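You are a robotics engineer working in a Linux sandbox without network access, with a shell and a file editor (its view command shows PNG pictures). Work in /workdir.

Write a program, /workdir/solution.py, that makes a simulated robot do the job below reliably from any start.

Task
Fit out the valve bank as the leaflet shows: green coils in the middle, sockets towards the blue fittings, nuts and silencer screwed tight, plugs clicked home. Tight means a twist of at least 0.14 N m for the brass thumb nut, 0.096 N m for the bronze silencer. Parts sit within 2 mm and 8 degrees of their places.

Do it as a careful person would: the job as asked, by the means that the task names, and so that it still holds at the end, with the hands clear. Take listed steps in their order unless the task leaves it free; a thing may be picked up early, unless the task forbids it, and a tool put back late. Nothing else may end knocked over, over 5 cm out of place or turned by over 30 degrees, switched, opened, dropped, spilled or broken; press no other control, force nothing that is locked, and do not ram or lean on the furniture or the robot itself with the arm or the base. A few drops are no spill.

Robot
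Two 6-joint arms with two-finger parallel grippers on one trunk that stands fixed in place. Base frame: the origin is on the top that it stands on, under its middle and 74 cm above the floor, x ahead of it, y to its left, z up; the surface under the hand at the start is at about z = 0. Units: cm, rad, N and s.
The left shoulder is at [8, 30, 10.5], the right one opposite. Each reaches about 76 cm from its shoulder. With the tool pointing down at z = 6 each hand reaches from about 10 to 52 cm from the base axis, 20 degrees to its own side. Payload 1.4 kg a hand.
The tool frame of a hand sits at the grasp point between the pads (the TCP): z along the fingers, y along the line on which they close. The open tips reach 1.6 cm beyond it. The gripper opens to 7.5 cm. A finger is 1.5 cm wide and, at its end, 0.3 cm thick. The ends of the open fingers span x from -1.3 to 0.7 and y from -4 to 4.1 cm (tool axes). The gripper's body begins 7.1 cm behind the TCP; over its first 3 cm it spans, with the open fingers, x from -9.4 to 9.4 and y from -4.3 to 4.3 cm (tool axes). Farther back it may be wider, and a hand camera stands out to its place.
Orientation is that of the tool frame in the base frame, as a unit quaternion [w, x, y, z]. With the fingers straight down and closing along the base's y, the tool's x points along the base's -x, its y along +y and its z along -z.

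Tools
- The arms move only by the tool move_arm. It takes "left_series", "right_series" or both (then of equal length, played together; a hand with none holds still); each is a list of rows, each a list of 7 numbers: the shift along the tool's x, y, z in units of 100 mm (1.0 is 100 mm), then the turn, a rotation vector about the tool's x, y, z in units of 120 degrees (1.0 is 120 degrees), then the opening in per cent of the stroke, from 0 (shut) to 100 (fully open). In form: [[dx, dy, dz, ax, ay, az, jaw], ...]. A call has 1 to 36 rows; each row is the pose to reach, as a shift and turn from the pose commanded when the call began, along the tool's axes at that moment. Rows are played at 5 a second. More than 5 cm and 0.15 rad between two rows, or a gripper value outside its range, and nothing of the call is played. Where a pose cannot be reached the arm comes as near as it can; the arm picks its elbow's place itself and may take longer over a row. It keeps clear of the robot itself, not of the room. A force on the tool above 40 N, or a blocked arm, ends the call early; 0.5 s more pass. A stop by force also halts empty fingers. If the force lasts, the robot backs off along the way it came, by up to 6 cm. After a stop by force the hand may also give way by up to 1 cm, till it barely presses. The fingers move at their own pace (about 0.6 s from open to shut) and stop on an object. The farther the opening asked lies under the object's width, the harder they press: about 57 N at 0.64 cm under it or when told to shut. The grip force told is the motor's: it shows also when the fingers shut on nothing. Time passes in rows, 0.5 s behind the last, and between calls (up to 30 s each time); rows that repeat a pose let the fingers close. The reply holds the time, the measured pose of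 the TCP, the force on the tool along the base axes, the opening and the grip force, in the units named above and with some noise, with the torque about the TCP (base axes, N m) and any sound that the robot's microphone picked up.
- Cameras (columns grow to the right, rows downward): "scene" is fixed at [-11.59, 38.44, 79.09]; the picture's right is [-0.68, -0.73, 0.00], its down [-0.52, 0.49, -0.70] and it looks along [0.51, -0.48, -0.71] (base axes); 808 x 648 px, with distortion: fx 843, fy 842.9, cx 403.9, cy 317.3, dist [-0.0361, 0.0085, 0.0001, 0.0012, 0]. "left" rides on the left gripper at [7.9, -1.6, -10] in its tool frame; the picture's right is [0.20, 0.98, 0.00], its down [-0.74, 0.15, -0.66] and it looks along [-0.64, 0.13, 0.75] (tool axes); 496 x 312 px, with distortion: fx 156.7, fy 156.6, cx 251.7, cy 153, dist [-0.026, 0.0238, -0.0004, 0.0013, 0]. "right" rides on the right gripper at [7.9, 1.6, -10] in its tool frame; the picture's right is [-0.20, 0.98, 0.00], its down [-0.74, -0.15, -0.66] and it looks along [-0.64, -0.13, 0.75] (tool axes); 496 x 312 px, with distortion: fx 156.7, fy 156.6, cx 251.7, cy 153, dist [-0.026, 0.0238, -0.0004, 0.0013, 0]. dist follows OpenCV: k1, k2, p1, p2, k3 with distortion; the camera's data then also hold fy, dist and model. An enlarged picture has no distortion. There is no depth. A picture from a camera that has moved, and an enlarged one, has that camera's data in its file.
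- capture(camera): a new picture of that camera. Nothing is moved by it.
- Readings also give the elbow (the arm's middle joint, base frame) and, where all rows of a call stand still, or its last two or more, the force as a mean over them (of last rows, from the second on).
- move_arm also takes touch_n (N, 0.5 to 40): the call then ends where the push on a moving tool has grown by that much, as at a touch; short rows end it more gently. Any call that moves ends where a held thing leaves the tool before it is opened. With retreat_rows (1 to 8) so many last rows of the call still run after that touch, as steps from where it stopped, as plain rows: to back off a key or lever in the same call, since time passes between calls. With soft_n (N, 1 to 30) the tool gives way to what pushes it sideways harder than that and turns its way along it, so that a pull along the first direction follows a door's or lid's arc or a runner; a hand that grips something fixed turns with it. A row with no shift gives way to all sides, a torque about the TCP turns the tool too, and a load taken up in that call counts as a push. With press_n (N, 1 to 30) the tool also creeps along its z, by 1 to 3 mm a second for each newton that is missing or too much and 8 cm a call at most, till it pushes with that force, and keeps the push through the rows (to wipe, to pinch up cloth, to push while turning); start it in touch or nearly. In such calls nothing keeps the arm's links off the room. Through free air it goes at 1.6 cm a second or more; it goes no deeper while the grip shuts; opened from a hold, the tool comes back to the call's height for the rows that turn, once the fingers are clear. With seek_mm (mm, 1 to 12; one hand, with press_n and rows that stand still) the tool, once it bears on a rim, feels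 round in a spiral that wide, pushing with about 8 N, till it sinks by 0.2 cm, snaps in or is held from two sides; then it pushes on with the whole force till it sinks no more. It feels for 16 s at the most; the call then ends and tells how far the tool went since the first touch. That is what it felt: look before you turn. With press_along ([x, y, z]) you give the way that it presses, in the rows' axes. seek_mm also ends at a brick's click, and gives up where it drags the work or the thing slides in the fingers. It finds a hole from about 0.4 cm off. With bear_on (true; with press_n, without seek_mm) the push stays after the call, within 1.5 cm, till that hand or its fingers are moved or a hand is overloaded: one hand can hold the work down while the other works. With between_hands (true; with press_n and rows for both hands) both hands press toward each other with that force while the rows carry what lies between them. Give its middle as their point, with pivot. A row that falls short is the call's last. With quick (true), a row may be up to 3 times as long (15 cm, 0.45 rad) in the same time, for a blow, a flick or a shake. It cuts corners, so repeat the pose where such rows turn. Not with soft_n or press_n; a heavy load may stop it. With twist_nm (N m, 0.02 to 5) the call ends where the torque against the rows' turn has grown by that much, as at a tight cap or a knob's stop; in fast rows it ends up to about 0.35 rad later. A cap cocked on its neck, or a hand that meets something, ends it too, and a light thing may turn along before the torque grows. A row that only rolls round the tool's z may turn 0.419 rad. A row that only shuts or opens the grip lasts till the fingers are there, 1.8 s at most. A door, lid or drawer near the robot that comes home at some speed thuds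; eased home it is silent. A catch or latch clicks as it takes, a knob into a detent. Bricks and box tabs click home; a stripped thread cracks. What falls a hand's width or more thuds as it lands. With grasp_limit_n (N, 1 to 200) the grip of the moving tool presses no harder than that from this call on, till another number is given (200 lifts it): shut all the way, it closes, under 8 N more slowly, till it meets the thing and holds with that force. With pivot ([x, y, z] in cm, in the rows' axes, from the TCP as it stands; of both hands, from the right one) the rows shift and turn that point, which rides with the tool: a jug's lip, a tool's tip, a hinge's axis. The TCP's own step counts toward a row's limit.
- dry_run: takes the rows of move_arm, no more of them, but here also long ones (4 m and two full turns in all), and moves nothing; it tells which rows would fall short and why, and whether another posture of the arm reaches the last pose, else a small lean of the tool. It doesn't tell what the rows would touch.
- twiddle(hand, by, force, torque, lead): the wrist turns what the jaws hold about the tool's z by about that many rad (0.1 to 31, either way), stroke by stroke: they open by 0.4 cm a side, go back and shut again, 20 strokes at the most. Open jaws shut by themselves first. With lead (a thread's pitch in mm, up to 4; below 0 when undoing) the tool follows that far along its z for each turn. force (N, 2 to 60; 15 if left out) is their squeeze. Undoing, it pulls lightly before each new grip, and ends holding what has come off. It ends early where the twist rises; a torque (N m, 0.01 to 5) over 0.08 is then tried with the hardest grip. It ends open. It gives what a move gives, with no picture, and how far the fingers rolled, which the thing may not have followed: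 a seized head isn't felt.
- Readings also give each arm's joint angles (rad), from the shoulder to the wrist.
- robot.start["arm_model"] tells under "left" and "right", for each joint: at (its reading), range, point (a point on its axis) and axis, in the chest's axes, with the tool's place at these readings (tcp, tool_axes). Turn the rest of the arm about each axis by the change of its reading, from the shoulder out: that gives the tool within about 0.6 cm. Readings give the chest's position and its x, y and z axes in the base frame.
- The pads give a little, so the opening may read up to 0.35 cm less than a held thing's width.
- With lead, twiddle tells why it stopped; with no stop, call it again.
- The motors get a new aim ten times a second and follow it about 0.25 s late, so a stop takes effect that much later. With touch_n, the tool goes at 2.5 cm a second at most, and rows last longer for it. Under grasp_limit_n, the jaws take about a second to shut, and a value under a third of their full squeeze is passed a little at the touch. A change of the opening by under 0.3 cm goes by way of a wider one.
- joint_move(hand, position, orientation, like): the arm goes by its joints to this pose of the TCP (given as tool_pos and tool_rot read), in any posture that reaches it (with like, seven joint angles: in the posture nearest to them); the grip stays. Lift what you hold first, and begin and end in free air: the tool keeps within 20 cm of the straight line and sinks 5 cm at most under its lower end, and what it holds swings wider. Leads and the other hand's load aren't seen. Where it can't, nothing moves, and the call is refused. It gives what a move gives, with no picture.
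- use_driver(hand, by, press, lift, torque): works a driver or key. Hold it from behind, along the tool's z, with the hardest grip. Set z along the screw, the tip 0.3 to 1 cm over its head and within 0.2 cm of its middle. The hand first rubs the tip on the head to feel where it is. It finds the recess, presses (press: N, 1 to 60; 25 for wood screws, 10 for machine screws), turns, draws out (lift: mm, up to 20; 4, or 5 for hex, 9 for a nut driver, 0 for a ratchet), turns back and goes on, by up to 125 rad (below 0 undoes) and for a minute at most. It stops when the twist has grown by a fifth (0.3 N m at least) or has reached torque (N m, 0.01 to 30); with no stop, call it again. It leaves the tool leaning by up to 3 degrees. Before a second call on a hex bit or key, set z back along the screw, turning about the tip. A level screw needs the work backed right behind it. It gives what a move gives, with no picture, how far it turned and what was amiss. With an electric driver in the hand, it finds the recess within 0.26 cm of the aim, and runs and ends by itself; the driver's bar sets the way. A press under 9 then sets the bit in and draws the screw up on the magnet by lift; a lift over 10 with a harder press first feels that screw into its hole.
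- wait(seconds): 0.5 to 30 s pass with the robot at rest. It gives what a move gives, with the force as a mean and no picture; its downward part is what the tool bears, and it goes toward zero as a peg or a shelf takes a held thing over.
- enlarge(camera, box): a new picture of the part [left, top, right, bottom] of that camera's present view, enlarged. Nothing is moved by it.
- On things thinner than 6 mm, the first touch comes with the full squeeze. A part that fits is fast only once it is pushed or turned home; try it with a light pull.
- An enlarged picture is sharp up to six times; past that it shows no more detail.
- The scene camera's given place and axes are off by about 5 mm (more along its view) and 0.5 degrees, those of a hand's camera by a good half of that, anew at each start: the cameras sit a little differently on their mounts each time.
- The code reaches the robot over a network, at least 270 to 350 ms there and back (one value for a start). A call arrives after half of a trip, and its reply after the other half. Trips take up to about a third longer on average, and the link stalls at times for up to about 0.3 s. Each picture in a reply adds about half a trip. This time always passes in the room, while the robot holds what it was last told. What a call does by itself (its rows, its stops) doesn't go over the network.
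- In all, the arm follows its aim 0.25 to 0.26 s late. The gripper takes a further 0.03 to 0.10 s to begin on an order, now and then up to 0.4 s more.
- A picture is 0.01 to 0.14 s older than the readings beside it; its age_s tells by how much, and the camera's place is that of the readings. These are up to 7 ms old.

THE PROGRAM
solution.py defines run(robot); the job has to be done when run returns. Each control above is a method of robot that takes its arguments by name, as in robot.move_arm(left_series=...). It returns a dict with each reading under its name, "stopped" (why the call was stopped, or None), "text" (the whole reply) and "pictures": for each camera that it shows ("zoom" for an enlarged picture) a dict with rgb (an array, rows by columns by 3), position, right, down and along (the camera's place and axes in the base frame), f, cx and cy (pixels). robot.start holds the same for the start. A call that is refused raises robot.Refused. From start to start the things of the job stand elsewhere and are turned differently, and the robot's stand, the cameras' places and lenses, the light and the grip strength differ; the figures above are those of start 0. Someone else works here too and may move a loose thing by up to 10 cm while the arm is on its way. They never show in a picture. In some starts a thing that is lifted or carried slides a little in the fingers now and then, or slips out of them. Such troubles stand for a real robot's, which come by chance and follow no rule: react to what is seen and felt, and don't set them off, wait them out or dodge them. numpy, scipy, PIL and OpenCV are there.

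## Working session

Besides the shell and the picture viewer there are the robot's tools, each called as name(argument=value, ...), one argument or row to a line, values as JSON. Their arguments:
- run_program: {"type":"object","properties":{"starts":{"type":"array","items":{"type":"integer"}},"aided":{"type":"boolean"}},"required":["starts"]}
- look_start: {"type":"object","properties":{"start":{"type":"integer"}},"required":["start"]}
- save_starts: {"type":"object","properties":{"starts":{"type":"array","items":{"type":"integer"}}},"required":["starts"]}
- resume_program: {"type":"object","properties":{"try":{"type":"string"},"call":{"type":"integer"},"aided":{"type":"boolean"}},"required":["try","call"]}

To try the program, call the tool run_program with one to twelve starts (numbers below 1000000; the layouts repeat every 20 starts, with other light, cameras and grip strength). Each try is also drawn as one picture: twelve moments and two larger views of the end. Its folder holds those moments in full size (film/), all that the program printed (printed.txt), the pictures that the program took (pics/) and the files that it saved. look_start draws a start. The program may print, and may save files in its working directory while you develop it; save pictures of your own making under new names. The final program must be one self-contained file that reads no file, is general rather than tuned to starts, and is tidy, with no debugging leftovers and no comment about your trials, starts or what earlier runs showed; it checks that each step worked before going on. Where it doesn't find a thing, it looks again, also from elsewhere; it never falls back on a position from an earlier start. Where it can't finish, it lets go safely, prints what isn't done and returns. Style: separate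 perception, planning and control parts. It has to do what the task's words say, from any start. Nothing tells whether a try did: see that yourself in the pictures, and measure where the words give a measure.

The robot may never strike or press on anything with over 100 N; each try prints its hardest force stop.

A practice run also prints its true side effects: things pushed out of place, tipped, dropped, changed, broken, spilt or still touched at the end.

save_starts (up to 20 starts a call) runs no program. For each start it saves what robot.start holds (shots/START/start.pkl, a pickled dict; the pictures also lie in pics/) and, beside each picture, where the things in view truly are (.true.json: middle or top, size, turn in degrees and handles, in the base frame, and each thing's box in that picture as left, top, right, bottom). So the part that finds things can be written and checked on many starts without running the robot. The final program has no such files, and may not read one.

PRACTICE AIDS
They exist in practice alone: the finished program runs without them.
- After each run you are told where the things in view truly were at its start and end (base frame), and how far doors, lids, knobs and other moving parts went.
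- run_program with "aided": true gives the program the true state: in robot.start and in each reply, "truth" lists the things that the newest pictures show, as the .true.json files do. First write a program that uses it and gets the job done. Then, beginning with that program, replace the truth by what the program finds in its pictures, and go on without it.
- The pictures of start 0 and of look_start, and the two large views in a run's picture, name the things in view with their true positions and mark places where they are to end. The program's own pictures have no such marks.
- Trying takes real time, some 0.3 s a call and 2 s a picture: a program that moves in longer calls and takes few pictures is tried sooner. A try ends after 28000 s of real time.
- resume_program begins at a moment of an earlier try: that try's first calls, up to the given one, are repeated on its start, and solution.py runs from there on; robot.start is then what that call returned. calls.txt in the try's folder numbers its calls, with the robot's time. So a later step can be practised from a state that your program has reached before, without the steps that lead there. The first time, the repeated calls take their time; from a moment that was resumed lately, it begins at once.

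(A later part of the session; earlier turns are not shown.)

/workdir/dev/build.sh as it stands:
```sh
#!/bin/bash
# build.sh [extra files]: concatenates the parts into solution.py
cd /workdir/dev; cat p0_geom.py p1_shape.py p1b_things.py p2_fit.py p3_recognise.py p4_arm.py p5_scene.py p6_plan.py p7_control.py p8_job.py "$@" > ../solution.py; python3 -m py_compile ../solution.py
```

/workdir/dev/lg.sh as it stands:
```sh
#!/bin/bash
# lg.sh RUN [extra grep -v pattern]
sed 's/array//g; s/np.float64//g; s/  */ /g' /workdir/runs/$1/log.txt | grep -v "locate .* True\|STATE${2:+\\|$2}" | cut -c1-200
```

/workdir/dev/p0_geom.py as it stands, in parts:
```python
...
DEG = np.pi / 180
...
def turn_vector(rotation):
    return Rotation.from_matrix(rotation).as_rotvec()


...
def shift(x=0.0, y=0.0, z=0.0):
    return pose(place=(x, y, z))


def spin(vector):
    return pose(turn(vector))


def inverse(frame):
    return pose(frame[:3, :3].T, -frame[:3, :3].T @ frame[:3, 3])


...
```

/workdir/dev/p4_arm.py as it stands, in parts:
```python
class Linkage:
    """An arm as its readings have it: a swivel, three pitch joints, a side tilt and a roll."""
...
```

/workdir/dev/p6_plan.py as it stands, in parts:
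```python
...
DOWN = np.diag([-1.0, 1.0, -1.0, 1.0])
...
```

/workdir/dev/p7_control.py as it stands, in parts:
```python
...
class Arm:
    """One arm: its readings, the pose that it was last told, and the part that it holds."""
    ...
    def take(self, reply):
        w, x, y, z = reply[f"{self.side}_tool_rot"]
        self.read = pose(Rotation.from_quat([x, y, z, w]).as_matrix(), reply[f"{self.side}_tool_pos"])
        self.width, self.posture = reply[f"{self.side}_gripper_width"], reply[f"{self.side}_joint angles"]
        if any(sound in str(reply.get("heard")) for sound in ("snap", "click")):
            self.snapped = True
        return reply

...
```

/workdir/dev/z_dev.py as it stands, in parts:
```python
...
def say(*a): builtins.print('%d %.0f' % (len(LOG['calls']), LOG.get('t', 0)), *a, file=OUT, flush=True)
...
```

```bash
cd /workdir/dev; ./lg.sh 023_start8 | grep -B16 "looks different" | grep "route\|Closeup\|!!" | cut -c1-130 | head -24; ./lg.sh 023_start3 | grep -B3 "not sit"; ./lg.sh 023_start12 | grep -B3 -A3 "not where"
```

```text
252 466 SeatCloseup 40 nut 2 [ 1.7 10.41 7.72] tilt 0 [0.86 0.73] ('moved', ([-0.02, 0.01, 0.06]), ([-0.14, -0.42, 0. ]))
252 466 route [ 8.31 -7.63 2.22] cost 1.23 right cpu 0.2
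252 466 route [ 16.53 -18.57 2.2 ] cost 1.23 right cpu 0.2
252 466 route [ 20.76 -23.64 0.7 ] cost 1.87 right cpu 0.2
256 477 Closeup 41 nut 2 [ 8.3 -7.67 2.22] tilt 0 [0.84 0.76] ('moved', ([-0.01, -0.04, 0. ]), ([-0.02, 0.04, -0.62]))
256 477 route [ 8.3 -7.67 2.22] cost 0.53 left cpu 0.0
260 489 Closeup 42 nut 2 [ 8.26 -7.71 2.21] tilt 1 [0.86 0.77] ('moved', ([-0.04, -0.04, -0.01]), ([0.66, 0.31, 2.1 ]))
260 489 route [ 8.26 -7.71 2.21] cost 1.23 right cpu 0.0
264 500 Closeup 43 nut 2 [ 8.3 -7.66 2.24] tilt 0 [0.83 0.75] ('moved', ([0.03, 0.05, 0.02]), ([-0.44, -0.13, -5.15]))
264 500 route [ 8.3 -7.66 2.24] cost 0.49 left cpu 0.0
268 512 Closeup 44 nut 2 [ 8.27 -7.7 2.22] tilt 1 [0.84 0.79] ('moved', ([-0.03, -0.04, -0.02]), ([ 0.44, -0.08, 4.93]))
268 512 route [ 8.27 -7.7 2.22] cost 1.23 right cpu 0.0
268 512 !! nut 2: the nut looks different each time
546 1132 SeatCloseup 62 nut 2 [ 1.7 -5.23 7.72] tilt 1 [0.83 0.77] ('moved', ([-0.02, -0.03, 0.06]), ([ 0.69, -0.21, -0.03]))
546 1132 route [17.94 -8.77 3.2 ] cost 0.73 right cpu 0.0
546 1132 route [ -7.08 -19.35 3.22] cost 0.45 left cpu 0.0
546 1132 route [ 7.75 -22.26 3.18] cost 0.75 right cpu 0.0
546 1132 route [ 9.94 -26.87 3.2 ] cost 0.78 right cpu 0.0
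550 1145 Closeup 63 plug 2 [ -7.14 -19.4 3.26] tilt 1 [0.78 0.68] ('moved', ([-0.05, -0.05, 0.04]), ([ 0.62, 0.67, -0.27]))
550 1145 route [ -7.14 -19.4 3.26] cost 0.73 right cpu 0.0
554 1157 Closeup 64 plug 2 [ -7.01 -19.38 3.26] tilt 0 [0.69 0.65] ('moved', ([ 0.13, 0.02, -0. ]), ([-1.16, -0.87, -1.34]))
554 1157 route [ -7.01 -19.38 3.26] cost 0.39 left cpu 0.0
558 1172 Closeup 65 plug 2 [ -7.16 -19.37 3.29] tilt 1 [0.8 0.73] ('moved', ([-0.15, 0.02, 0.03]), ([1.02, 0.82, 1.52]))
558 1172 route [ -7.16 -19.37 3.29] cost 0.73 right cpu 0.0
550 1132 height 0.10 est [-1.33 10.4 6.47] err [ 0.07 -0. 0.07] tilt 3 yaw 93.0
550 1132 # inserted plug 1 est [-1.33 10.4 6.47] err [ 0.07 -0. 0.07] tilt 3 yaw 93.0
555 1137 SeatCloseup 66 plug 2 [-1.51 10.44 6.61] tilt 1 [0.78 0.75] ('moved', ([-0.03, 0.04, 0.24]), ([ 0.76, -0.16, 3.24]))
555 1137 !! plug 1: the plug does not sit as it should
249 449 route [15.48 -3.32 2.2 ] cost 0.18 right cpu 0.0
249 449 route [ 18.18 -11.99 2.19] cost 0.18 right cpu 0.0
253 459 Closeup 39 nut 0 [ 8.2 -8.23 2.9 ] tilt 0 [0. 0.] ('moved', ([0. , 0. , 0.69]), ([-0.01, 0.22, -0.83]))
253 459 !! nut 2: the nut is not where it was
257 464 Closeup 40 nut 2 [ 10.37 -13.68 2.21] tilt 0 [0.84 0.71] 
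257 464 # recovered; missing [0, 0, 0, 0, 0]
257 464 route [15.48 -3.32 2.2 ] cost 0.18 right cpu 0.0
```

```bash
cd /workdir/dev; ./lg.sh 023_start3 'Closeup\|route' | grep -A14 "not sit" | cut -c1-150; cat > x5.py <<'E'
@dev
def run(robot):
    link = Linkage(robot.start, 'right'); arm = Arm.__new__(Arm); arm.side = 'right'; arm.take(robot.start); say(link.low, link.high, link.foot, link.lengths, link.tip)
    def rows(tools): return [[*map(float, s[:3, 3] / 10), *map(float, turn_vector(s[:3, :3]) / (120 * DEG)), 50.] for s in inverse(arm.read) @ np.asarray(tools)]
    for tools in ([shift(x, -31, 3) @ DOWN for x in (30, 24, 22, 20, 19, 18, 17, 16, 15, 14, 16, 18, 20, 22, 30)], [shift(16, -31, 3) @ DOWN], [shift(30, -31, 3) @ DOWN, shift(16, -31, 3) @ DOWN, shift(30, -21, 3) @ DOWN],
                  [shift(x, 0, 6) @ DOWN for x in (30, 24, 22, 20, 18, 16, 14, 12, 10)], [shift(30, -20, 6) @ DOWN] + [shift(x, 18, 8) @ spin(Z * 1.) @ DOWN for x in (28, 24, 22, 20, 18, 16, 14, 12)]):
        t = time.time(); r = robot.r.dry_run(right_series=rows(tools)); say(time.time() - t, r['text'], list(r))
E
./build.sh z_dev.py x5.py
```

```text
555 1137 !! plug 1: the plug does not sit as it should
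558 1142 # recovered; missing [0, 0, 0, 0, 1]
569 1166 # picked left plug [-1.5 10.36 6.69] lean 1 w 2.02 est [-1.29 10.33 7.86] err [0.01 0.13 0.16] tilt 4 yaw 93.0
570 1170 > move_arm {} | | heard: pop
573 1170 height 1.57 est [-1.48 10.33 7.94] err [0.02 0.03 0.04] tilt 3 yaw 90.0
576 1179 # lined [-1.48 10.4 4.67] lean 5 est [-1.38 10.33 7.41] err [0.02 0.03 0.01] tilt 3 yaw 90.0
580 1180 height 0.34 est [-1.37 10.47 6.71] err [ 0.13 0.07 -0.19] tilt 3 yaw 90.0
580 1180 # inserted plug 1 est [-1.37 10.47 6.71] err [ 0.13 0.07 -0.19] tilt 3 yaw 90.0
581 1185 > move_arm {'press_n': 10} | | 
583 1188 > move_arm {'press_n': 16} | | heard: snap
589 1192 # DONE plug 1 (([-1.5, 10.4, 6.3]), 3, 90.0)
599 1216 # picked right plug [ 0.4 -25.82 3.26] lean 15 w 2.01 est [ 0.28 -25.91 5.94] err [-0.02 -0.11 0.14] tilt 0 yaw -170.0
603 1223 height 1.26 est [-1.47 5.17 7.63] err [ 0.03 -0.03 0.03] tilt 1 yaw 90.0
609 1232 height 1.07 est [-1.54 5.15 7.44] err [-0.04 0.05 0.14] tilt 3 yaw 90.0
612 1241 # lined [-1.48 5.2 4.67] lean 16 est [-1.54 5.27 7.4 ] err [-0.04 0.07 0.2 ] tilt 2 yaw 91.0
```

run_program(
  starts=[9],
  aided=true,
)

```text
start 9: the program ran to its end; ended at 2 s after 5 calls; force stops 0; side effects: none; picture: runs/024_start9/film.png
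truly, at the start (base frame, cm): black valve coil middle [23.0, 19.5, 3.0], turned -109.0 degrees; green valve coil middle [24.9, 27.5, 3.0], turned -90.0 degrees; green valve coil middle [36.4, 21.0, 3.0], turned -90.0 degrees; black valve coil middle [44.1, 24.9, 3.0], turned 24.0 degrees; brass thumb nut middle [44.5, 31.7, 0.7], turned -81.0 degrees; brass thumb nut middle [37.0, -12.1, 2.2], turned 123.0 degrees; brass thumb nut middle [36.3, 6.5, 2.2], turned 71.0 degrees; brass thumb nut middle [38.6, 0.6, 2.2], turned 93.0 degrees; orange indicator plug middle [32.9, -7.6, 3.2], turned -19.0 degrees; orange indicator plug middle [13.2, -22.5, 1.7], turned -142.0 degrees; orange indicator plug middle [18.6, -15.9, 3.2], turned -89.0 degrees; orange indicator plug middle [32.0, 9.8, 3.2], turned -71.0 degrees; bronze silencer middle [39.9, -20.2, 3.3], turned -136.0 degrees; grey work shirt middle [28.8, -42.1, 4.6], its own corners (two of the hem, then the upper outer ends) [[38.3, -46.3, 0.2], [35.4, -44.5, 0.2], [38.5, -38.2, 3.1], [38.3, -39.4, 0.4]], the middle of its top edge [23.0, -39.9, 8.0], 12% lying open; blue work shirt middle [27.6, 48.8, 4.4], its own corners (two of the hem, then the upper outer ends) [[18.3, 48.0, 0.3], [28.6, 50.5, 0.2], [19.5, 36.4, 1.2], [20.8, 54.7, 0.1]], the middle of its top edge [38.4, 45.6, 0.5], 12% lying open; valve board middle [30.9, 2.5, 1.4], turned -90.0 degrees
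truly, at the end (base frame, cm): black valve coil middle [23.0, 19.5, 3.0], turned -109.0 degrees; green valve coil middle [24.9, 27.5, 3.0], turned -90.0 degrees; green valve coil middle [36.4, 21.0, 3.0], turned -90.0 degrees; black valve coil middle [44.1, 24.9, 3.0], turned 24.0 degrees; brass thumb nut middle [44.5, 31.7, 0.7], turned -81.0 degrees; brass thumb nut middle [37.0, -12.1, 2.2], turned 123.0 degrees; brass thumb nut middle [36.3, 6.5, 2.2], turned 71.0 degrees; brass thumb nut middle [38.6, 0.6, 2.2], turned 93.0 degrees; orange indicator plug middle [32.9, -7.6, 3.2], turned -19.0 degrees; orange indicator plug middle [13.2, -22.5, 1.7], turned -142.0 degrees; orange indicator plug middle [18.6, -15.9, 3.2], turned -89.0 degrees; orange indicator plug middle [32.0, 9.8, 3.2], turned -71.0 degrees; bronze silencer middle [39.9, -20.2, 3.3], turned -136.0 degrees; grey work shirt middle [28.8, -42.1, 4.6], its own corners (two of the hem, then the upper outer ends) [[38.3, -46.3, 0.2], [35.4, -44.5, 0.2], [38.5, -38.2, 3.1], [38.3, -39.4, 0.4]], the middle of its top edge [23.0, -39.9, 8.0], 12% lying open; blue work shirt middle [27.6, 48.8, 4.4], its own corners (two of the hem, then the upper outer ends) [[18.3, 48.0, 0.3], [28.6, 50.5, 0.2], [19.5, 36.4, 1.2], [20.8, 54.7, 0.1]], the middle of its top edge [38.4, 45.6, 0.5], 12% lying open; valve board middle [30.9, 2.5, 1.4], turned -90.0 degrees
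```

```bash
cd /workdir; cat runs/024_start9/log.txt | cut -c1-900
```

```text
0 0 [-2.58 -1.54 -0.21 -1.3  -1.54 -2.06] [3.02 2.06 2.81 1.78 1.54 2.06] [  6.01 -30.03  10.5 ] [ 2.   26.4  25.23  7.4 ] [ 4.4  -0.01 16.64]
0 0 0.4487802982330322 right hand would fall short: row 3, 4, 5, 6, 7, 8, 9, 10, 11, 12, 13, 14 (row 3: the arm would meet the robot's body; short by 0.4 cm and 0.0 rad; another posture of the arm reaches the last pose) ['stopped', 'text', 'right hand would fall short', 'truth', 'pictures']
0 0 0.30149364471435547 right hand would fall short: row 1 (row 1: the arm would meet the robot's body; short by 5.9 cm and 0.0 rad; no clear posture reaches the last pose from here) ['stopped', 'text', 'right hand would fall short', 'truth', 'pictures']
0 0 0.34184789657592773 right hand would fall short: row 2, 3 (row 2: the arm would meet the robot's body; short by 6.4 cm and 0.0 rad; another posture of the arm reaches the last pose) ['stopped', 'text', 'right hand would fall short', 'truth', 'pictures']
0 0 0.24759221076965332 every row is in reach ['stopped', 'text', 'every row is in reach', 'truth', 'pictures']
0 0 0.35298943519592285 right hand would fall short: row 2, 3, 4, 5, 6, 7, 8, 9 (row 2: joint 4 at its end (1 is at the shoulder); short by 10.5 cm and 0.262 rad; no clear posture reaches the last pose from here; it does with the tool turned by [0.279, 0.436, 0.0] rad about the base axes) ['stopped', 'text', 'right hand would fall short', 'truth', 'pictures']
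0 0 cpu 0.01480437999999995
```

```bash
cd /workdir; ls; ls dev; wc -l dev/p*.py; cat dev/build.sh
```

```text
__pycache__
dev
mont.py
pics
runs
shots
solution.py
start0
v
an3.py
an4.py
an5.py
an6.py
an7.py
an8.py
an9.py
base.py
build.sh
col.pkl
ed.py
ex1.py
ex2.py
ex3.py
ex4.py
lg.sh
lib.py
loc8.pkl
man.pkl
meas.py
mock.py
old_p8.py
p0_geom.py
p1_shape.py
p1b_things.py
p2_fit.py
p3_recognise.py
p4_arm.py
p5_scene.py
p6_plan.py
p7_control.py
p8_job.py
par.py
pv.py
t1.py
t10.py
t11.py
t12.py
t13.py
t14.py
t15.py
t16.py
t2.py
t3.py
t4.py
t5.py
t6.py
t7.py
t8.py
t9.py
views8.pkl
x1.py
x2.py
x3.py
x4.py
x5.py
z_dev.py
   114 dev/p0_geom.py
   122 dev/p1_shape.py
   197 dev/p1b_things.py
   191 dev/p2_fit.py
   223 dev/p3_recognise.py
   128 dev/p4_arm.py
   189 dev/p5_scene.py
   307 dev/p6_plan.py
   118 dev/p7_control.py
   390 dev/p8_job.py
   116 dev/par.py
     8 dev/pv.py
  2103 total
#!/bin/bash
# build.sh [extra files]: concatenates the parts into solution.py
cd /workdir/dev; cat p0_geom.py p1_shape.py p1b_things.py p2_fit.py p3_recognise.py p4_arm.py p5_scene.py p6_plan.py p7_control.py p8_job.py "$@" > ../solution.py; python3 -m py_compile ../solution.py
```

```bash
cd /workdir/dev; cat p0*.py p1*.py
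```

```text
"""Fits out the valve bank: four coils, four thumb nuts, four plugs and the silencer, in the leaflet's order.

The file has five parts: geometry, shapes, perception, planning and control. Lengths are in cm, angles in rad,
and a pose is a 4 x 4 matrix.
"""
import contextlib
import functools
import itertools

import cv2
import numpy as np
from scipy.spatial import ConvexHull
from scipy.spatial.transform import Rotation

cv2.setNumThreads(1)

# ======================================================================================================================
# Geometry
# ======================================================================================================================

DEG = np.pi / 180
X, Y, Z = np.eye(3)


def turn(vector):
    """The rotation matrix of a rotation vector."""
    return cv2.Rodrigues(np.asarray(vector, float))[0]


def turn_vector(rotation):
    return Rotation.from_matrix(rotation).as_rotvec()


def pose(rotation=np.eye(3), place=(0, 0, 0)):
    result = np.eye(4)
    result[:3, :3], result[:3, 3] = rotation, place
    return result


def shift(x=0.0, y=0.0, z=0.0):
    return pose(place=(x, y, z))


def spin(vector):
    return pose(turn(vector))


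def inverse(frame):
    return pose(frame[:3, :3].T, -frame[:3, :3].T @ frame[:3, 3])


def apply(frame, points):
    return np.asarray(points, float) @ frame[:3, :3].T + frame[:3, 3]


def nudge(frame, step):
    """The frame shifted by step[:3] and turned about its own origin by step[3:], both along the outer axes."""
    return pose(turn(step[3:]) @ frame[:3, :3], frame[:3, 3] + step[:3])


def gap(to, start):
    """The step for which nudge(start, step) is `to`."""
    return np.r_[to[:3, 3] - start[:3, 3], turn_vector(to[:3, :3] @ start[:3, :3].T)]


def norm(vector):
    return float(np.linalg.norm(vector))


def unit(vectors):
    return vectors / np.maximum(np.linalg.norm(vectors, axis=-1, keepdims=True), 1e-9)


def angle_between(a, b):
    return float(np.arccos(np.clip(unit(a) @ unit(b), -1, 1)))


def swing(a, b):
    """The smallest rotation that takes direction a to direction b."""
    axis = np.cross(a, b)
    if norm(axis) < 1e-6:
        axis = np.cross(a, X if abs(a[0]) < 0.9 else Y)
    return turn(unit(axis) * angle_between(a, b))


def heading(direction):
    return float(np.arctan2(direction[1], direction[0]))


def wrap(angle, period=2 * np.pi):
    return (angle + period / 2) % period - period / 2


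def spread(places, turns, axes=np.eye(3)):
    """The information matrix of a pose with these standard deviations (cm, degrees) along the given axes."""
    basis = np.kron(np.eye(2), axes)
    return basis @ np.diag(np.r_[np.ones(3) * places, np.ones(3) * turns * DEG] ** -2.0) @ basis.T




def axis_spins(axis, angles):
    """Poses that are turned about one of the coordinate axes (0, 1 or 2), one for each angle."""
    result = np.zeros(np.shape(angles) + (4, 4))
    a, b = (axis + 1) % 3, (axis + 2) % 3
    result[..., axis, axis] = result[..., 3, 3] = 1
    result[..., a, a] = result[..., b, b] = np.cos(angles)
    result[..., b, a], result[..., a, b] = np.sin(angles), -np.sin(angles)
    return result


def carry(frames, points):
    """The points as placed by each of the frames: an array of frames by points by 3."""
    return np.swapaxes(frames[..., :3, :3] @ points.T + frames[..., :3, 3:], -1, -2)
# ======================================================================================================================
# Shapes
# ======================================================================================================================

class Shape:
    """A rigid thing: convex solids that fill and hide, and the lines on it that a camera sees."""

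    def __init__(self, spacing):
        self.spacing = spacing
        self.solids = []    # (corners, planes, colour)
        self.marks = []     # flat patches of another colour: (outline, normal, colour)
        self.limbs = []     # samples of turned surfaces: centre, axis, radius, slope
        self.points, self.tangents = [], []

    def solid(self, corners, colour=None):
        corners = np.asarray(corners, float)
        planes = np.unique(ConvexHull(corners).equations.round(5), axis=0)
        self.solids.append((corners, planes, colour))

    def line(self, start, end, spacing=None):
        start, end = np.asarray(start, float), np.asarray(end, float)
        count = max(2, round(norm(end - start) / (spacing or self.spacing)))
        for fraction in (np.arange(count) + 1.0) / (count + 1):
            self.points.append(start + fraction * (end - start))
            self.tangents.append(unit(end - start))

    def loop(self, corners, spacing=None):
        for start, end in zip(corners, np.roll(corners, -1, axis=0)):
            self.line(start, end, spacing)

    def circle(self, radius, height, frame=np.eye(4)):
        outline = ring(radius, height, int(np.clip(round(2 * np.pi * radius / self.spacing), 12, 40)))
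        self.points.extend(apply(frame, outline))
        self.tangents.extend(unit(np.cross(Z, outline)) @ frame[:3, :3].T)

    def prism(self, lower, upper, colour=None, lines="lower upper sides", spacing=None):
        self.solid(np.vstack([lower, upper]), colour)
        if "lower" in lines:
            self.loop(lower, spacing)
        if "upper" in lines:
            self.loop(upper, spacing)
        if "sides" in lines:
            for start, end in zip(lower, upper):
                self.line(start, end, spacing)

    def turned(self, profile, colour=None, circles=(), frame=np.eye(4)):
        """A convex body of revolution about the frame's z, from its (radius, height) profile."""
        self.solid(apply(frame, np.vstack([ring(radius, height, 14) for radius, height in profile])), colour)
        for index in circles:
            self.circle(*profile[index], frame)
        for (r0, h0), (r1, h1) in zip(profile, profile[1:]):
            count = int((h1 - h0) / min(self.spacing, 0.2))
            for fraction in (np.arange(count) + 1.0) / (count + 1):
                centre = apply(frame, Z * (h0 + fraction * (h1 - h0)))
                self.limbs.append(np.r_[centre, frame[:3, 2], r0 + fraction * (r1 - r0), (r1 - r0) / (h1 - h0)])

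    def mark(self, outline, normal, colour, lines=True):
        self.marks.append((np.asarray(outline, float), np.asarray(normal, float), colour))
        if lines:
            self.loop(outline)

    def spot(self, radius, height, normal, colour):
        self.mark(ring(radius, height, 10), normal, colour, lines=False)
        self.circle(radius, height)

    def finish(self):
        self.points, self.tangents = np.reshape(self.points, (-1, 3)), np.reshape(self.tangents, (-1, 3))
        self.limbs = np.reshape(self.limbs, (-1, 8))
        self.corners = np.vstack([corners for corners, _, _ in self.solids])
        self.planes = np.vstack([planes for _, planes, _ in self.solids])
        self.firsts = np.cumsum([0] + [len(planes) for _, planes, _ in self.solids[:-1]])
        self.middle = (self.corners.min(axis=0) + self.corners.max(axis=0)) / 2
        self.radius = np.linalg.norm(self.corners - self.middle, axis=1).max()
        return self

    def outline(self, eye):
        """All line samples, with those where the turned surfaces curve away from an eye at this place."""
        centre, axis, radius, slope = self.limbs[:, :3], self.limbs[:, 3:6], self.limbs[:, 6:7], self.limbs[:, 7:]
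        along = np.sum((eye - centre) * axis, axis=1, keepdims=True)
        across = eye - centre - along * axis
        cosine = np.clip((radius + slope * along) / np.linalg.norm(across, axis=1, keepdims=True), -1, 1)
        points, tangents = [self.points], [self.tangents]
        for side in (-1, 1):
            out = cosine * unit(across) + side * np.sqrt(1 - cosine ** 2) * np.cross(axis, unit(across))
            points.append(centre + radius * out * (np.abs(cosine) < 1))
            tangents.append(unit(axis + slope * out))
        return np.vstack(points), np.vstack(tangents)

    def hides(self, eye, points, margin=-0.025):
        """Which points lie, for this eye, in or behind the solids grown by the margin."""
        room = (margin - self.planes[:, 3] - self.planes[:, :3] @ eye).astype(np.float32)
        rate = (points - eye).astype(np.float32) @ self.planes[:, :3].T.astype(np.float32)
        reach = room / np.where(np.abs(rate) < 1e-6, np.float32(1e-6), rate)
        enters = np.maximum.reduceat(np.where(rate <= -1e-6, reach, np.float32(0)), self.firsts, axis=1)
        leaves = np.minimum.reduceat(np.where(rate > -1e-6, reach, np.float32(1)), self.firsts, axis=1)
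        return (np.maximum(enters, 0) < np.minimum(leaves, 1)).any(axis=1)

    def patches(self, eye):
        """The convex patches that an eye at this place sees, with their colours, the farthest first."""
        solids = sorted(self.solids, key=lambda solid: -norm(solid[0].mean(axis=0) - eye))
        marks = [(outline, colour) for outline, normal, colour in self.marks if (eye - outline[0]) @ normal > 0]
        return [(corners, colour) for corners, _, colour in solids] + marks

    def distance(self, points):
        """How far points are from the solids, at the least; negative inside."""
        heights = points @ self.planes[:, :3].T + self.planes[:, 3]
        return np.maximum.reduceat(heights, self.firsts, axis=1).min(axis=1)


def ring(radius, height, count):
    angles = np.arange(count) * 2 * np.pi / count
    return np.c_[radius * np.cos(angles), radius * np.sin(angles), np.full(count, float(height))]


def rectangle(x0, x1, y0, y1, z):
    return np.array([[x0, y0, z], [x1, y0, z], [x1, y1, z], [x0, y1, z]], float)


def square(half, z, x=0.0, y=0.0):
    return rectangle(x - half, x + half, y - half, y + half, z)




MAT, BOARD, PALE, BLACK, GREEN, ORANGE, BRASS, BRONZE, GREY = range(9)

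# The site frame lies on the table under the manifold's middle, with x away from the blue fittings.
BOARD_TOP, BLOCK_TOP = 1.5, 3.99
BOARD_EDGES = (-7.5, 18.4, -27.4, 27.4)
STEMS = [shift(1.725, y, BLOCK_TOP) for y in (10.4, 5.2, 0.0, -5.2)]
STEM_HEIGHT = 4.04
PORT = shift(1.70, -10.59, BLOCK_TOP)
RING = shift(12.03, -20.0, BOARD_TOP)
COIL_HEIGHT = 2.98
SOCKET = shift(-3.21, 0, 0.68)
SOCKET_RIM = 1.44


def board_shape():
    """The board with the manifold and the empty holders."""
    shape = Shape(0.25)
    shape.prism(rectangle(*BOARD_EDGES, 0), rectangle(*BOARD_EDGES, BOARD_TOP), BOARD, "upper", 1.0)
    shape.loop(rectangle(-6.99, -5.58, -4.51, 4.51, BOARD_TOP), 0.4)
    frame, block = (-4.61, 4.61, -13.86, 13.86), (-3.75, 3.75, -12.98, 12.98)
    shape.prism(rectangle(*frame, BOARD_TOP), rectangle(*frame, 2.64), PALE, "upper", 0.8)
    shape.prism(rectangle(*block, BOARD_TOP), rectangle(*block, BLOCK_TOP), PALE, "upper", 0.52)
    shape.loop(rectangle(-2.58, -1.37, -12.43, -8.41, BLOCK_TOP))
    shape.circle(0.507, 0, PORT)
    for stem in STEMS:
        shape.turned([(0.496, 0), (0.496, 2.85)], PALE, [0], stem)
        shape.turned([(0.388, 3.0), (0.388, 3.92), (0.287, STEM_HEIGHT)], BRASS, [2], stem)
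        for y in stem[1, 3] + np.array([-1.73, 1.73]):
            foot, ridge = rectangle(-2.09, -0.87, y - 0.18, y + 0.18, BLOCK_TOP), rectangle(-2.09, -0.87, y, y, 4.35)
            shape.prism(foot, ridge, PALE, "")
            for start, end in (foot[:2], foot[2:], foot[::3], (foot[1], ridge[1]), (foot[2], ridge[2])):
                shape.line(start, end)
        fitting = shift(-3.75, stem[1, 3], 3.36) @ spin(-Y * 90 * DEG)
        shape.turned([(0.55, 0), (0.55, 0.96)], PALE, [], fitting)
        shape.turned([(0.5, 0.96), (0.5, 1.35)], PALE, [0, 1], fitting)
        shape.circle(0.31, 1.35, fitting)
    for x, y in itertools.product((-3.0, 3.5), (-19.0, -25.0)):
        shape.prism(square(1.19, BOARD_TOP, x, y), square(1.19, 2.3, x, y), PALE, "upper", 0.4)
        shape.loop(square(0.79, 2.3, x, y), 0.4)
    shape.turned([(1.1, 0), (1.1, 0.8)], PALE, [1], RING)
    shape.circle(0.535, 0.8, RING)
    for x, y in itertools.product((1.0, 12.5), (18.5, 25.0)):
        shape.turned([(0.38, 0), (0.38, 0.4)], PALE, [1], shift(x, y, BOARD_TOP))
    for y in (-9.0, -3.0, 3.0, 9.0):
        shape.turned([(0.28, 0), (0.28, 0.4)], PALE, [1], shift(12.0, y, BOARD_TOP))
    return shape.finish()


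def stems_shape():
    shape = Shape(1.0)
    for stem in STEMS:
        shape.turned([(0.5, 2.7), (0.5, STEM_HEIGHT + 0.1)], BRASS, [], stem)
    return shape.finish()


def coil_shape(colour):
    """A coil, from the foot of its bore, with its socket towards -x."""
    shape = Shape(0.2)
    x, floor = SOCKET[0, 3], 0.5
    shape.prism(rectangle(-1.7, 1.67, -1.48, 1.48, 0), rectangle(-1.7, 1.67, -1.48, 1.48, COIL_HEIGHT), colour)
    foot, brim = rectangle(-4.7, -1.7, -1.48, 1.48, 0), rectangle(-4.7, -1.7, -1.48, 1.48, 1.34)
    rim, pocket = square(1.43, SOCKET_RIM, x), square(0.77, 1.2, x)
    for ends in ([0, 1], [1, 2], [2, 3], [3, 0]):
        shape.solid(np.vstack([level[ends] for level in (foot, brim, rim, pocket, square(0.77, 0, x))]), colour)
    shape.solid(np.vstack([square(0.77, 0, x), square(0.77, floor, x)]), colour)
    for level in (foot, brim, rim, pocket):
        shape.loop(level)
    for corner in (0, 3):
        shape.line(foot[corner], brim[corner])
    shape.spot(0.945, COIL_HEIGHT, Z, GREY)
    shape.spot(0.546, COIL_HEIGHT, Z, BLACK)
    shape.spot(0.546, 0, -Z, BLACK)
    for side in (-1, 1):
        shape.mark(rectangle(-1.19, 1.19, 1.0, 2.05, side * 1.48)[:, [0, 2, 1]], side * Y, GREY)
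    return shape.finish()


def plug_shape():
    shape = Shape(0.16)
    shape.prism(square(1.01, 0.8), square(1.01, 3.3), ORANGE)
    shape.prism(square(0.735, 0.23), square(0.735, 0.8), BLACK, "lower sides")
    shape.prism(square(0.52, 0), square(0.735, 0.23), BLACK, "lower")
    shape.turned([(0.28, 3.3), (0.28, 3.4)], PALE, [1])
    return shape.finish()


def nut_shape():
    shape = Shape(0.16)
    shape.turned([(1.03, 0), (1.08, 0.06), (1.08, 1.15), (0.99, 1.23), (0.76, 1.38)], BRASS, [0, 1, 3, 4])
    shape.circle(0.42, 0)
    return shape.finish()


def silencer_shape():
    shape = Shape(0.16)
    shape.turned([(0.37, 0), (0.48, 0.12), (0.48, 0.8)], BRASS, [0])
    shape.prism(ring(1.04, 0.78, 6), ring(1.04, 1.62, 6), BRASS)
    shape.turned([(0.8, 1.62), (0.8, 3.42), (0.67, 3.6)], BRONZE, [0, 2])
    return shape.finish()


def leaflet_shape():
    """The leaflet, from the middle of its foot; it leans towards +x."""
    shape = Shape(0.8)
    foot = np.array([[0, -21.0, 0], [0, 21.0, 0]])
    face = np.vstack([foot, foot[::-1] + 29.7 * turn(Y * 27 * DEG) @ Z])
    shape.solid(np.vstack([face, face + 0.2 * X]), PALE)
    shape.loop(face)
    return shape.finish()


def finger_sections(width, side):
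    """Three cross sections of a finger in the tool frame, from its tip up."""
    sections = []
    for z, thickness in ((1.587, 0.279), (-1.28, 0.644), (-6.26, 2.41)):
        share = (1.587 - z) / 7.85
        inside = width / 2 + 0.17 * share
        sections.append(rectangle(0.693 + 0.34 * share, -0.604 - 5.9 * share, side * inside, side * (inside + thickness), z))
    return sections


@functools.lru_cache(maxsize=None)
def gripper_shape(width):
    """The fingers at this opening and the body behind them, in the tool frame."""
    shape = Shape(0.2)
    for side in (-1, 1):
        tip, middle, top = finger_sections(width, side)
        shape.prism(tip, middle, BLACK, "sides", 0.25)
        shape.prism(middle, top, BLACK, "sides", 0.3)
        shape.loop(tip, 0.11)
        shape.line(top[0], top[3], 0.3)
    shape.prism(rectangle(-9.4, 1.2, -5.2, 5.2, -6.3), rectangle(-9.4, 1.2, -5.2, 5.2, -10), BLACK, "")
    shape.prism(rectangle(-9.0, -0.6, -3.6, 3.6, -10), rectangle(-13.0, -0.6, -3.6, 3.6, -20), BLACK, "")
    return shape.finish()


def ground(points):
    """The height of the table, the board or the manifold under these points."""
    x, y = points[..., 0], points[..., 1]
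    on_board = (x > BOARD_EDGES[0]) & (x < BOARD_EDGES[1]) & (y > BOARD_EDGES[2]) & (y < BOARD_EDGES[3])
    return np.where((np.abs(x) < 3.75) & (np.abs(y) < 12.98), BLOCK_TOP, np.where(on_board, BOARD_TOP, 0.0))


class Kind:
    """A kind of part.

    `rests` are the directions in its own frame that can point up while it lies on a flat surface, the upright one
    first. It looks the same after 1 / `folds` of a turn about its z. Each of its `holds` is the line along which
    the jaws close, its width there, the point to grip, and the ways in which the fingertips may stand to that
    point: how far past it, and how far towards the camera.
    """

    def __init__(self, name, shape, colours, count, folds, rests, holds):
        self.name, self.shape, self.colours, self.count = name, shape, colours, count
        self.folds, self.rests, self.holds = folds, rests, holds
        self.copies = axis_spins(2, np.arange(folds) * 2 * np.pi / folds)

    def turned_up(self, up, step):
        """The rotations that point this direction of it up, `step` apart round the vertical."""
        period = 2 * np.pi / self.folds if abs(up[2]) > 0.5 else 2 * np.pi
        return [turn(Z * yaw) @ swing(up, Z) for yaw in np.arange(0, period - 1e-3, step)]

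    def attitudes(self):
        """Rotations, evenly spread, of which no two look alike."""
        step = (30 if self.folds == 1 else 18) * DEG
        slants = np.arange(step / 2, np.pi, step)
        return [turn(Z * yaw) @ turn(Y * slant) @ turn(Z * twist) for slant in slants
                for yaw in np.linspace(0, 2 * np.pi, round(2 * np.pi * np.sin(slant) / step), endpoint=False)
                for twist in np.arange(0, 2 * np.pi / self.folds - 1e-3, step)]

    def lean(self, frame):
        """By what angle it is off lying flat."""
        if self.folds > 4:
            return min(abs(angle_between(frame[2, :3], Z) - angle_between(up, Z)) for up in self.rests)
        return min(angle_between((frame @ copy)[2, :3], up) for copy in self.copies for up in self.rests)

    def set_down(self, rotation, place):
        """Its pose when it is lowered to the ground, so turned, with its middle over this place."""
        frame = pose(rotation, np.r_[place[:2], 0] - rotation @ self.shape.middle)
        points = apply(frame, self.shape.corners)
        return shift(z=np.max(ground(points * 0.9 + 0.1 * np.r_[place[:2], 0]) - points[:, 2])) @ frame


COIL_HOLDS = [(Y, 2.96, (-0.2, 0, 1.9), [(0.9, 0)]), (X, 3.37, (0, 0, 2.6), [(0.8, 0), (0.45, 0)]),
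              (Z, 2.98, (0.2, 0, 1.49), [(0.9, 0)])]
BLACK_COIL = Kind("black coil", coil_shape(BLACK), [BLACK], 2, 1, [Z, Y, -Y, -Z, -X], COIL_HOLDS)
GREEN_COIL = Kind("green coil", coil_shape(GREEN), [GREEN], 2, 1, [Z, Y, -Y, -Z, -X], COIL_HOLDS)
PLUG = Kind("plug", plug_shape(), [ORANGE], 4, 4, [Z, X, -Z],
            [(Y, 2.05, (0, 0, 2.4), [(1.0, 0.35), (0.65, 0), (0.35, 0)])])
NUT = Kind("nut", nut_shape(), [BRASS], 4, 24, [Z, X, -Z], [(Y, 2.17, (0, 0, 0.75), [(0.5, 0), (0.3, 0), (0.1, 0)])])
SILENCER = Kind("silencer", silencer_shape(), [BRASS, BRONZE], 1, 24, [Z, unit(Y - 0.07 * Z), -Z],
                [(Y, 1.62, (0, 0, 2.75), [(0.85, 0), (0.5, 0), (0.15, 0)])])
KINDS = [BLACK_COIL, GREEN_COIL, PLUG, NUT, SILENCER]
BOARD_SHAPE, STEMS_SHAPE, LEAFLET_SHAPE = board_shape(), stems_shape(), leaflet_shape()
```

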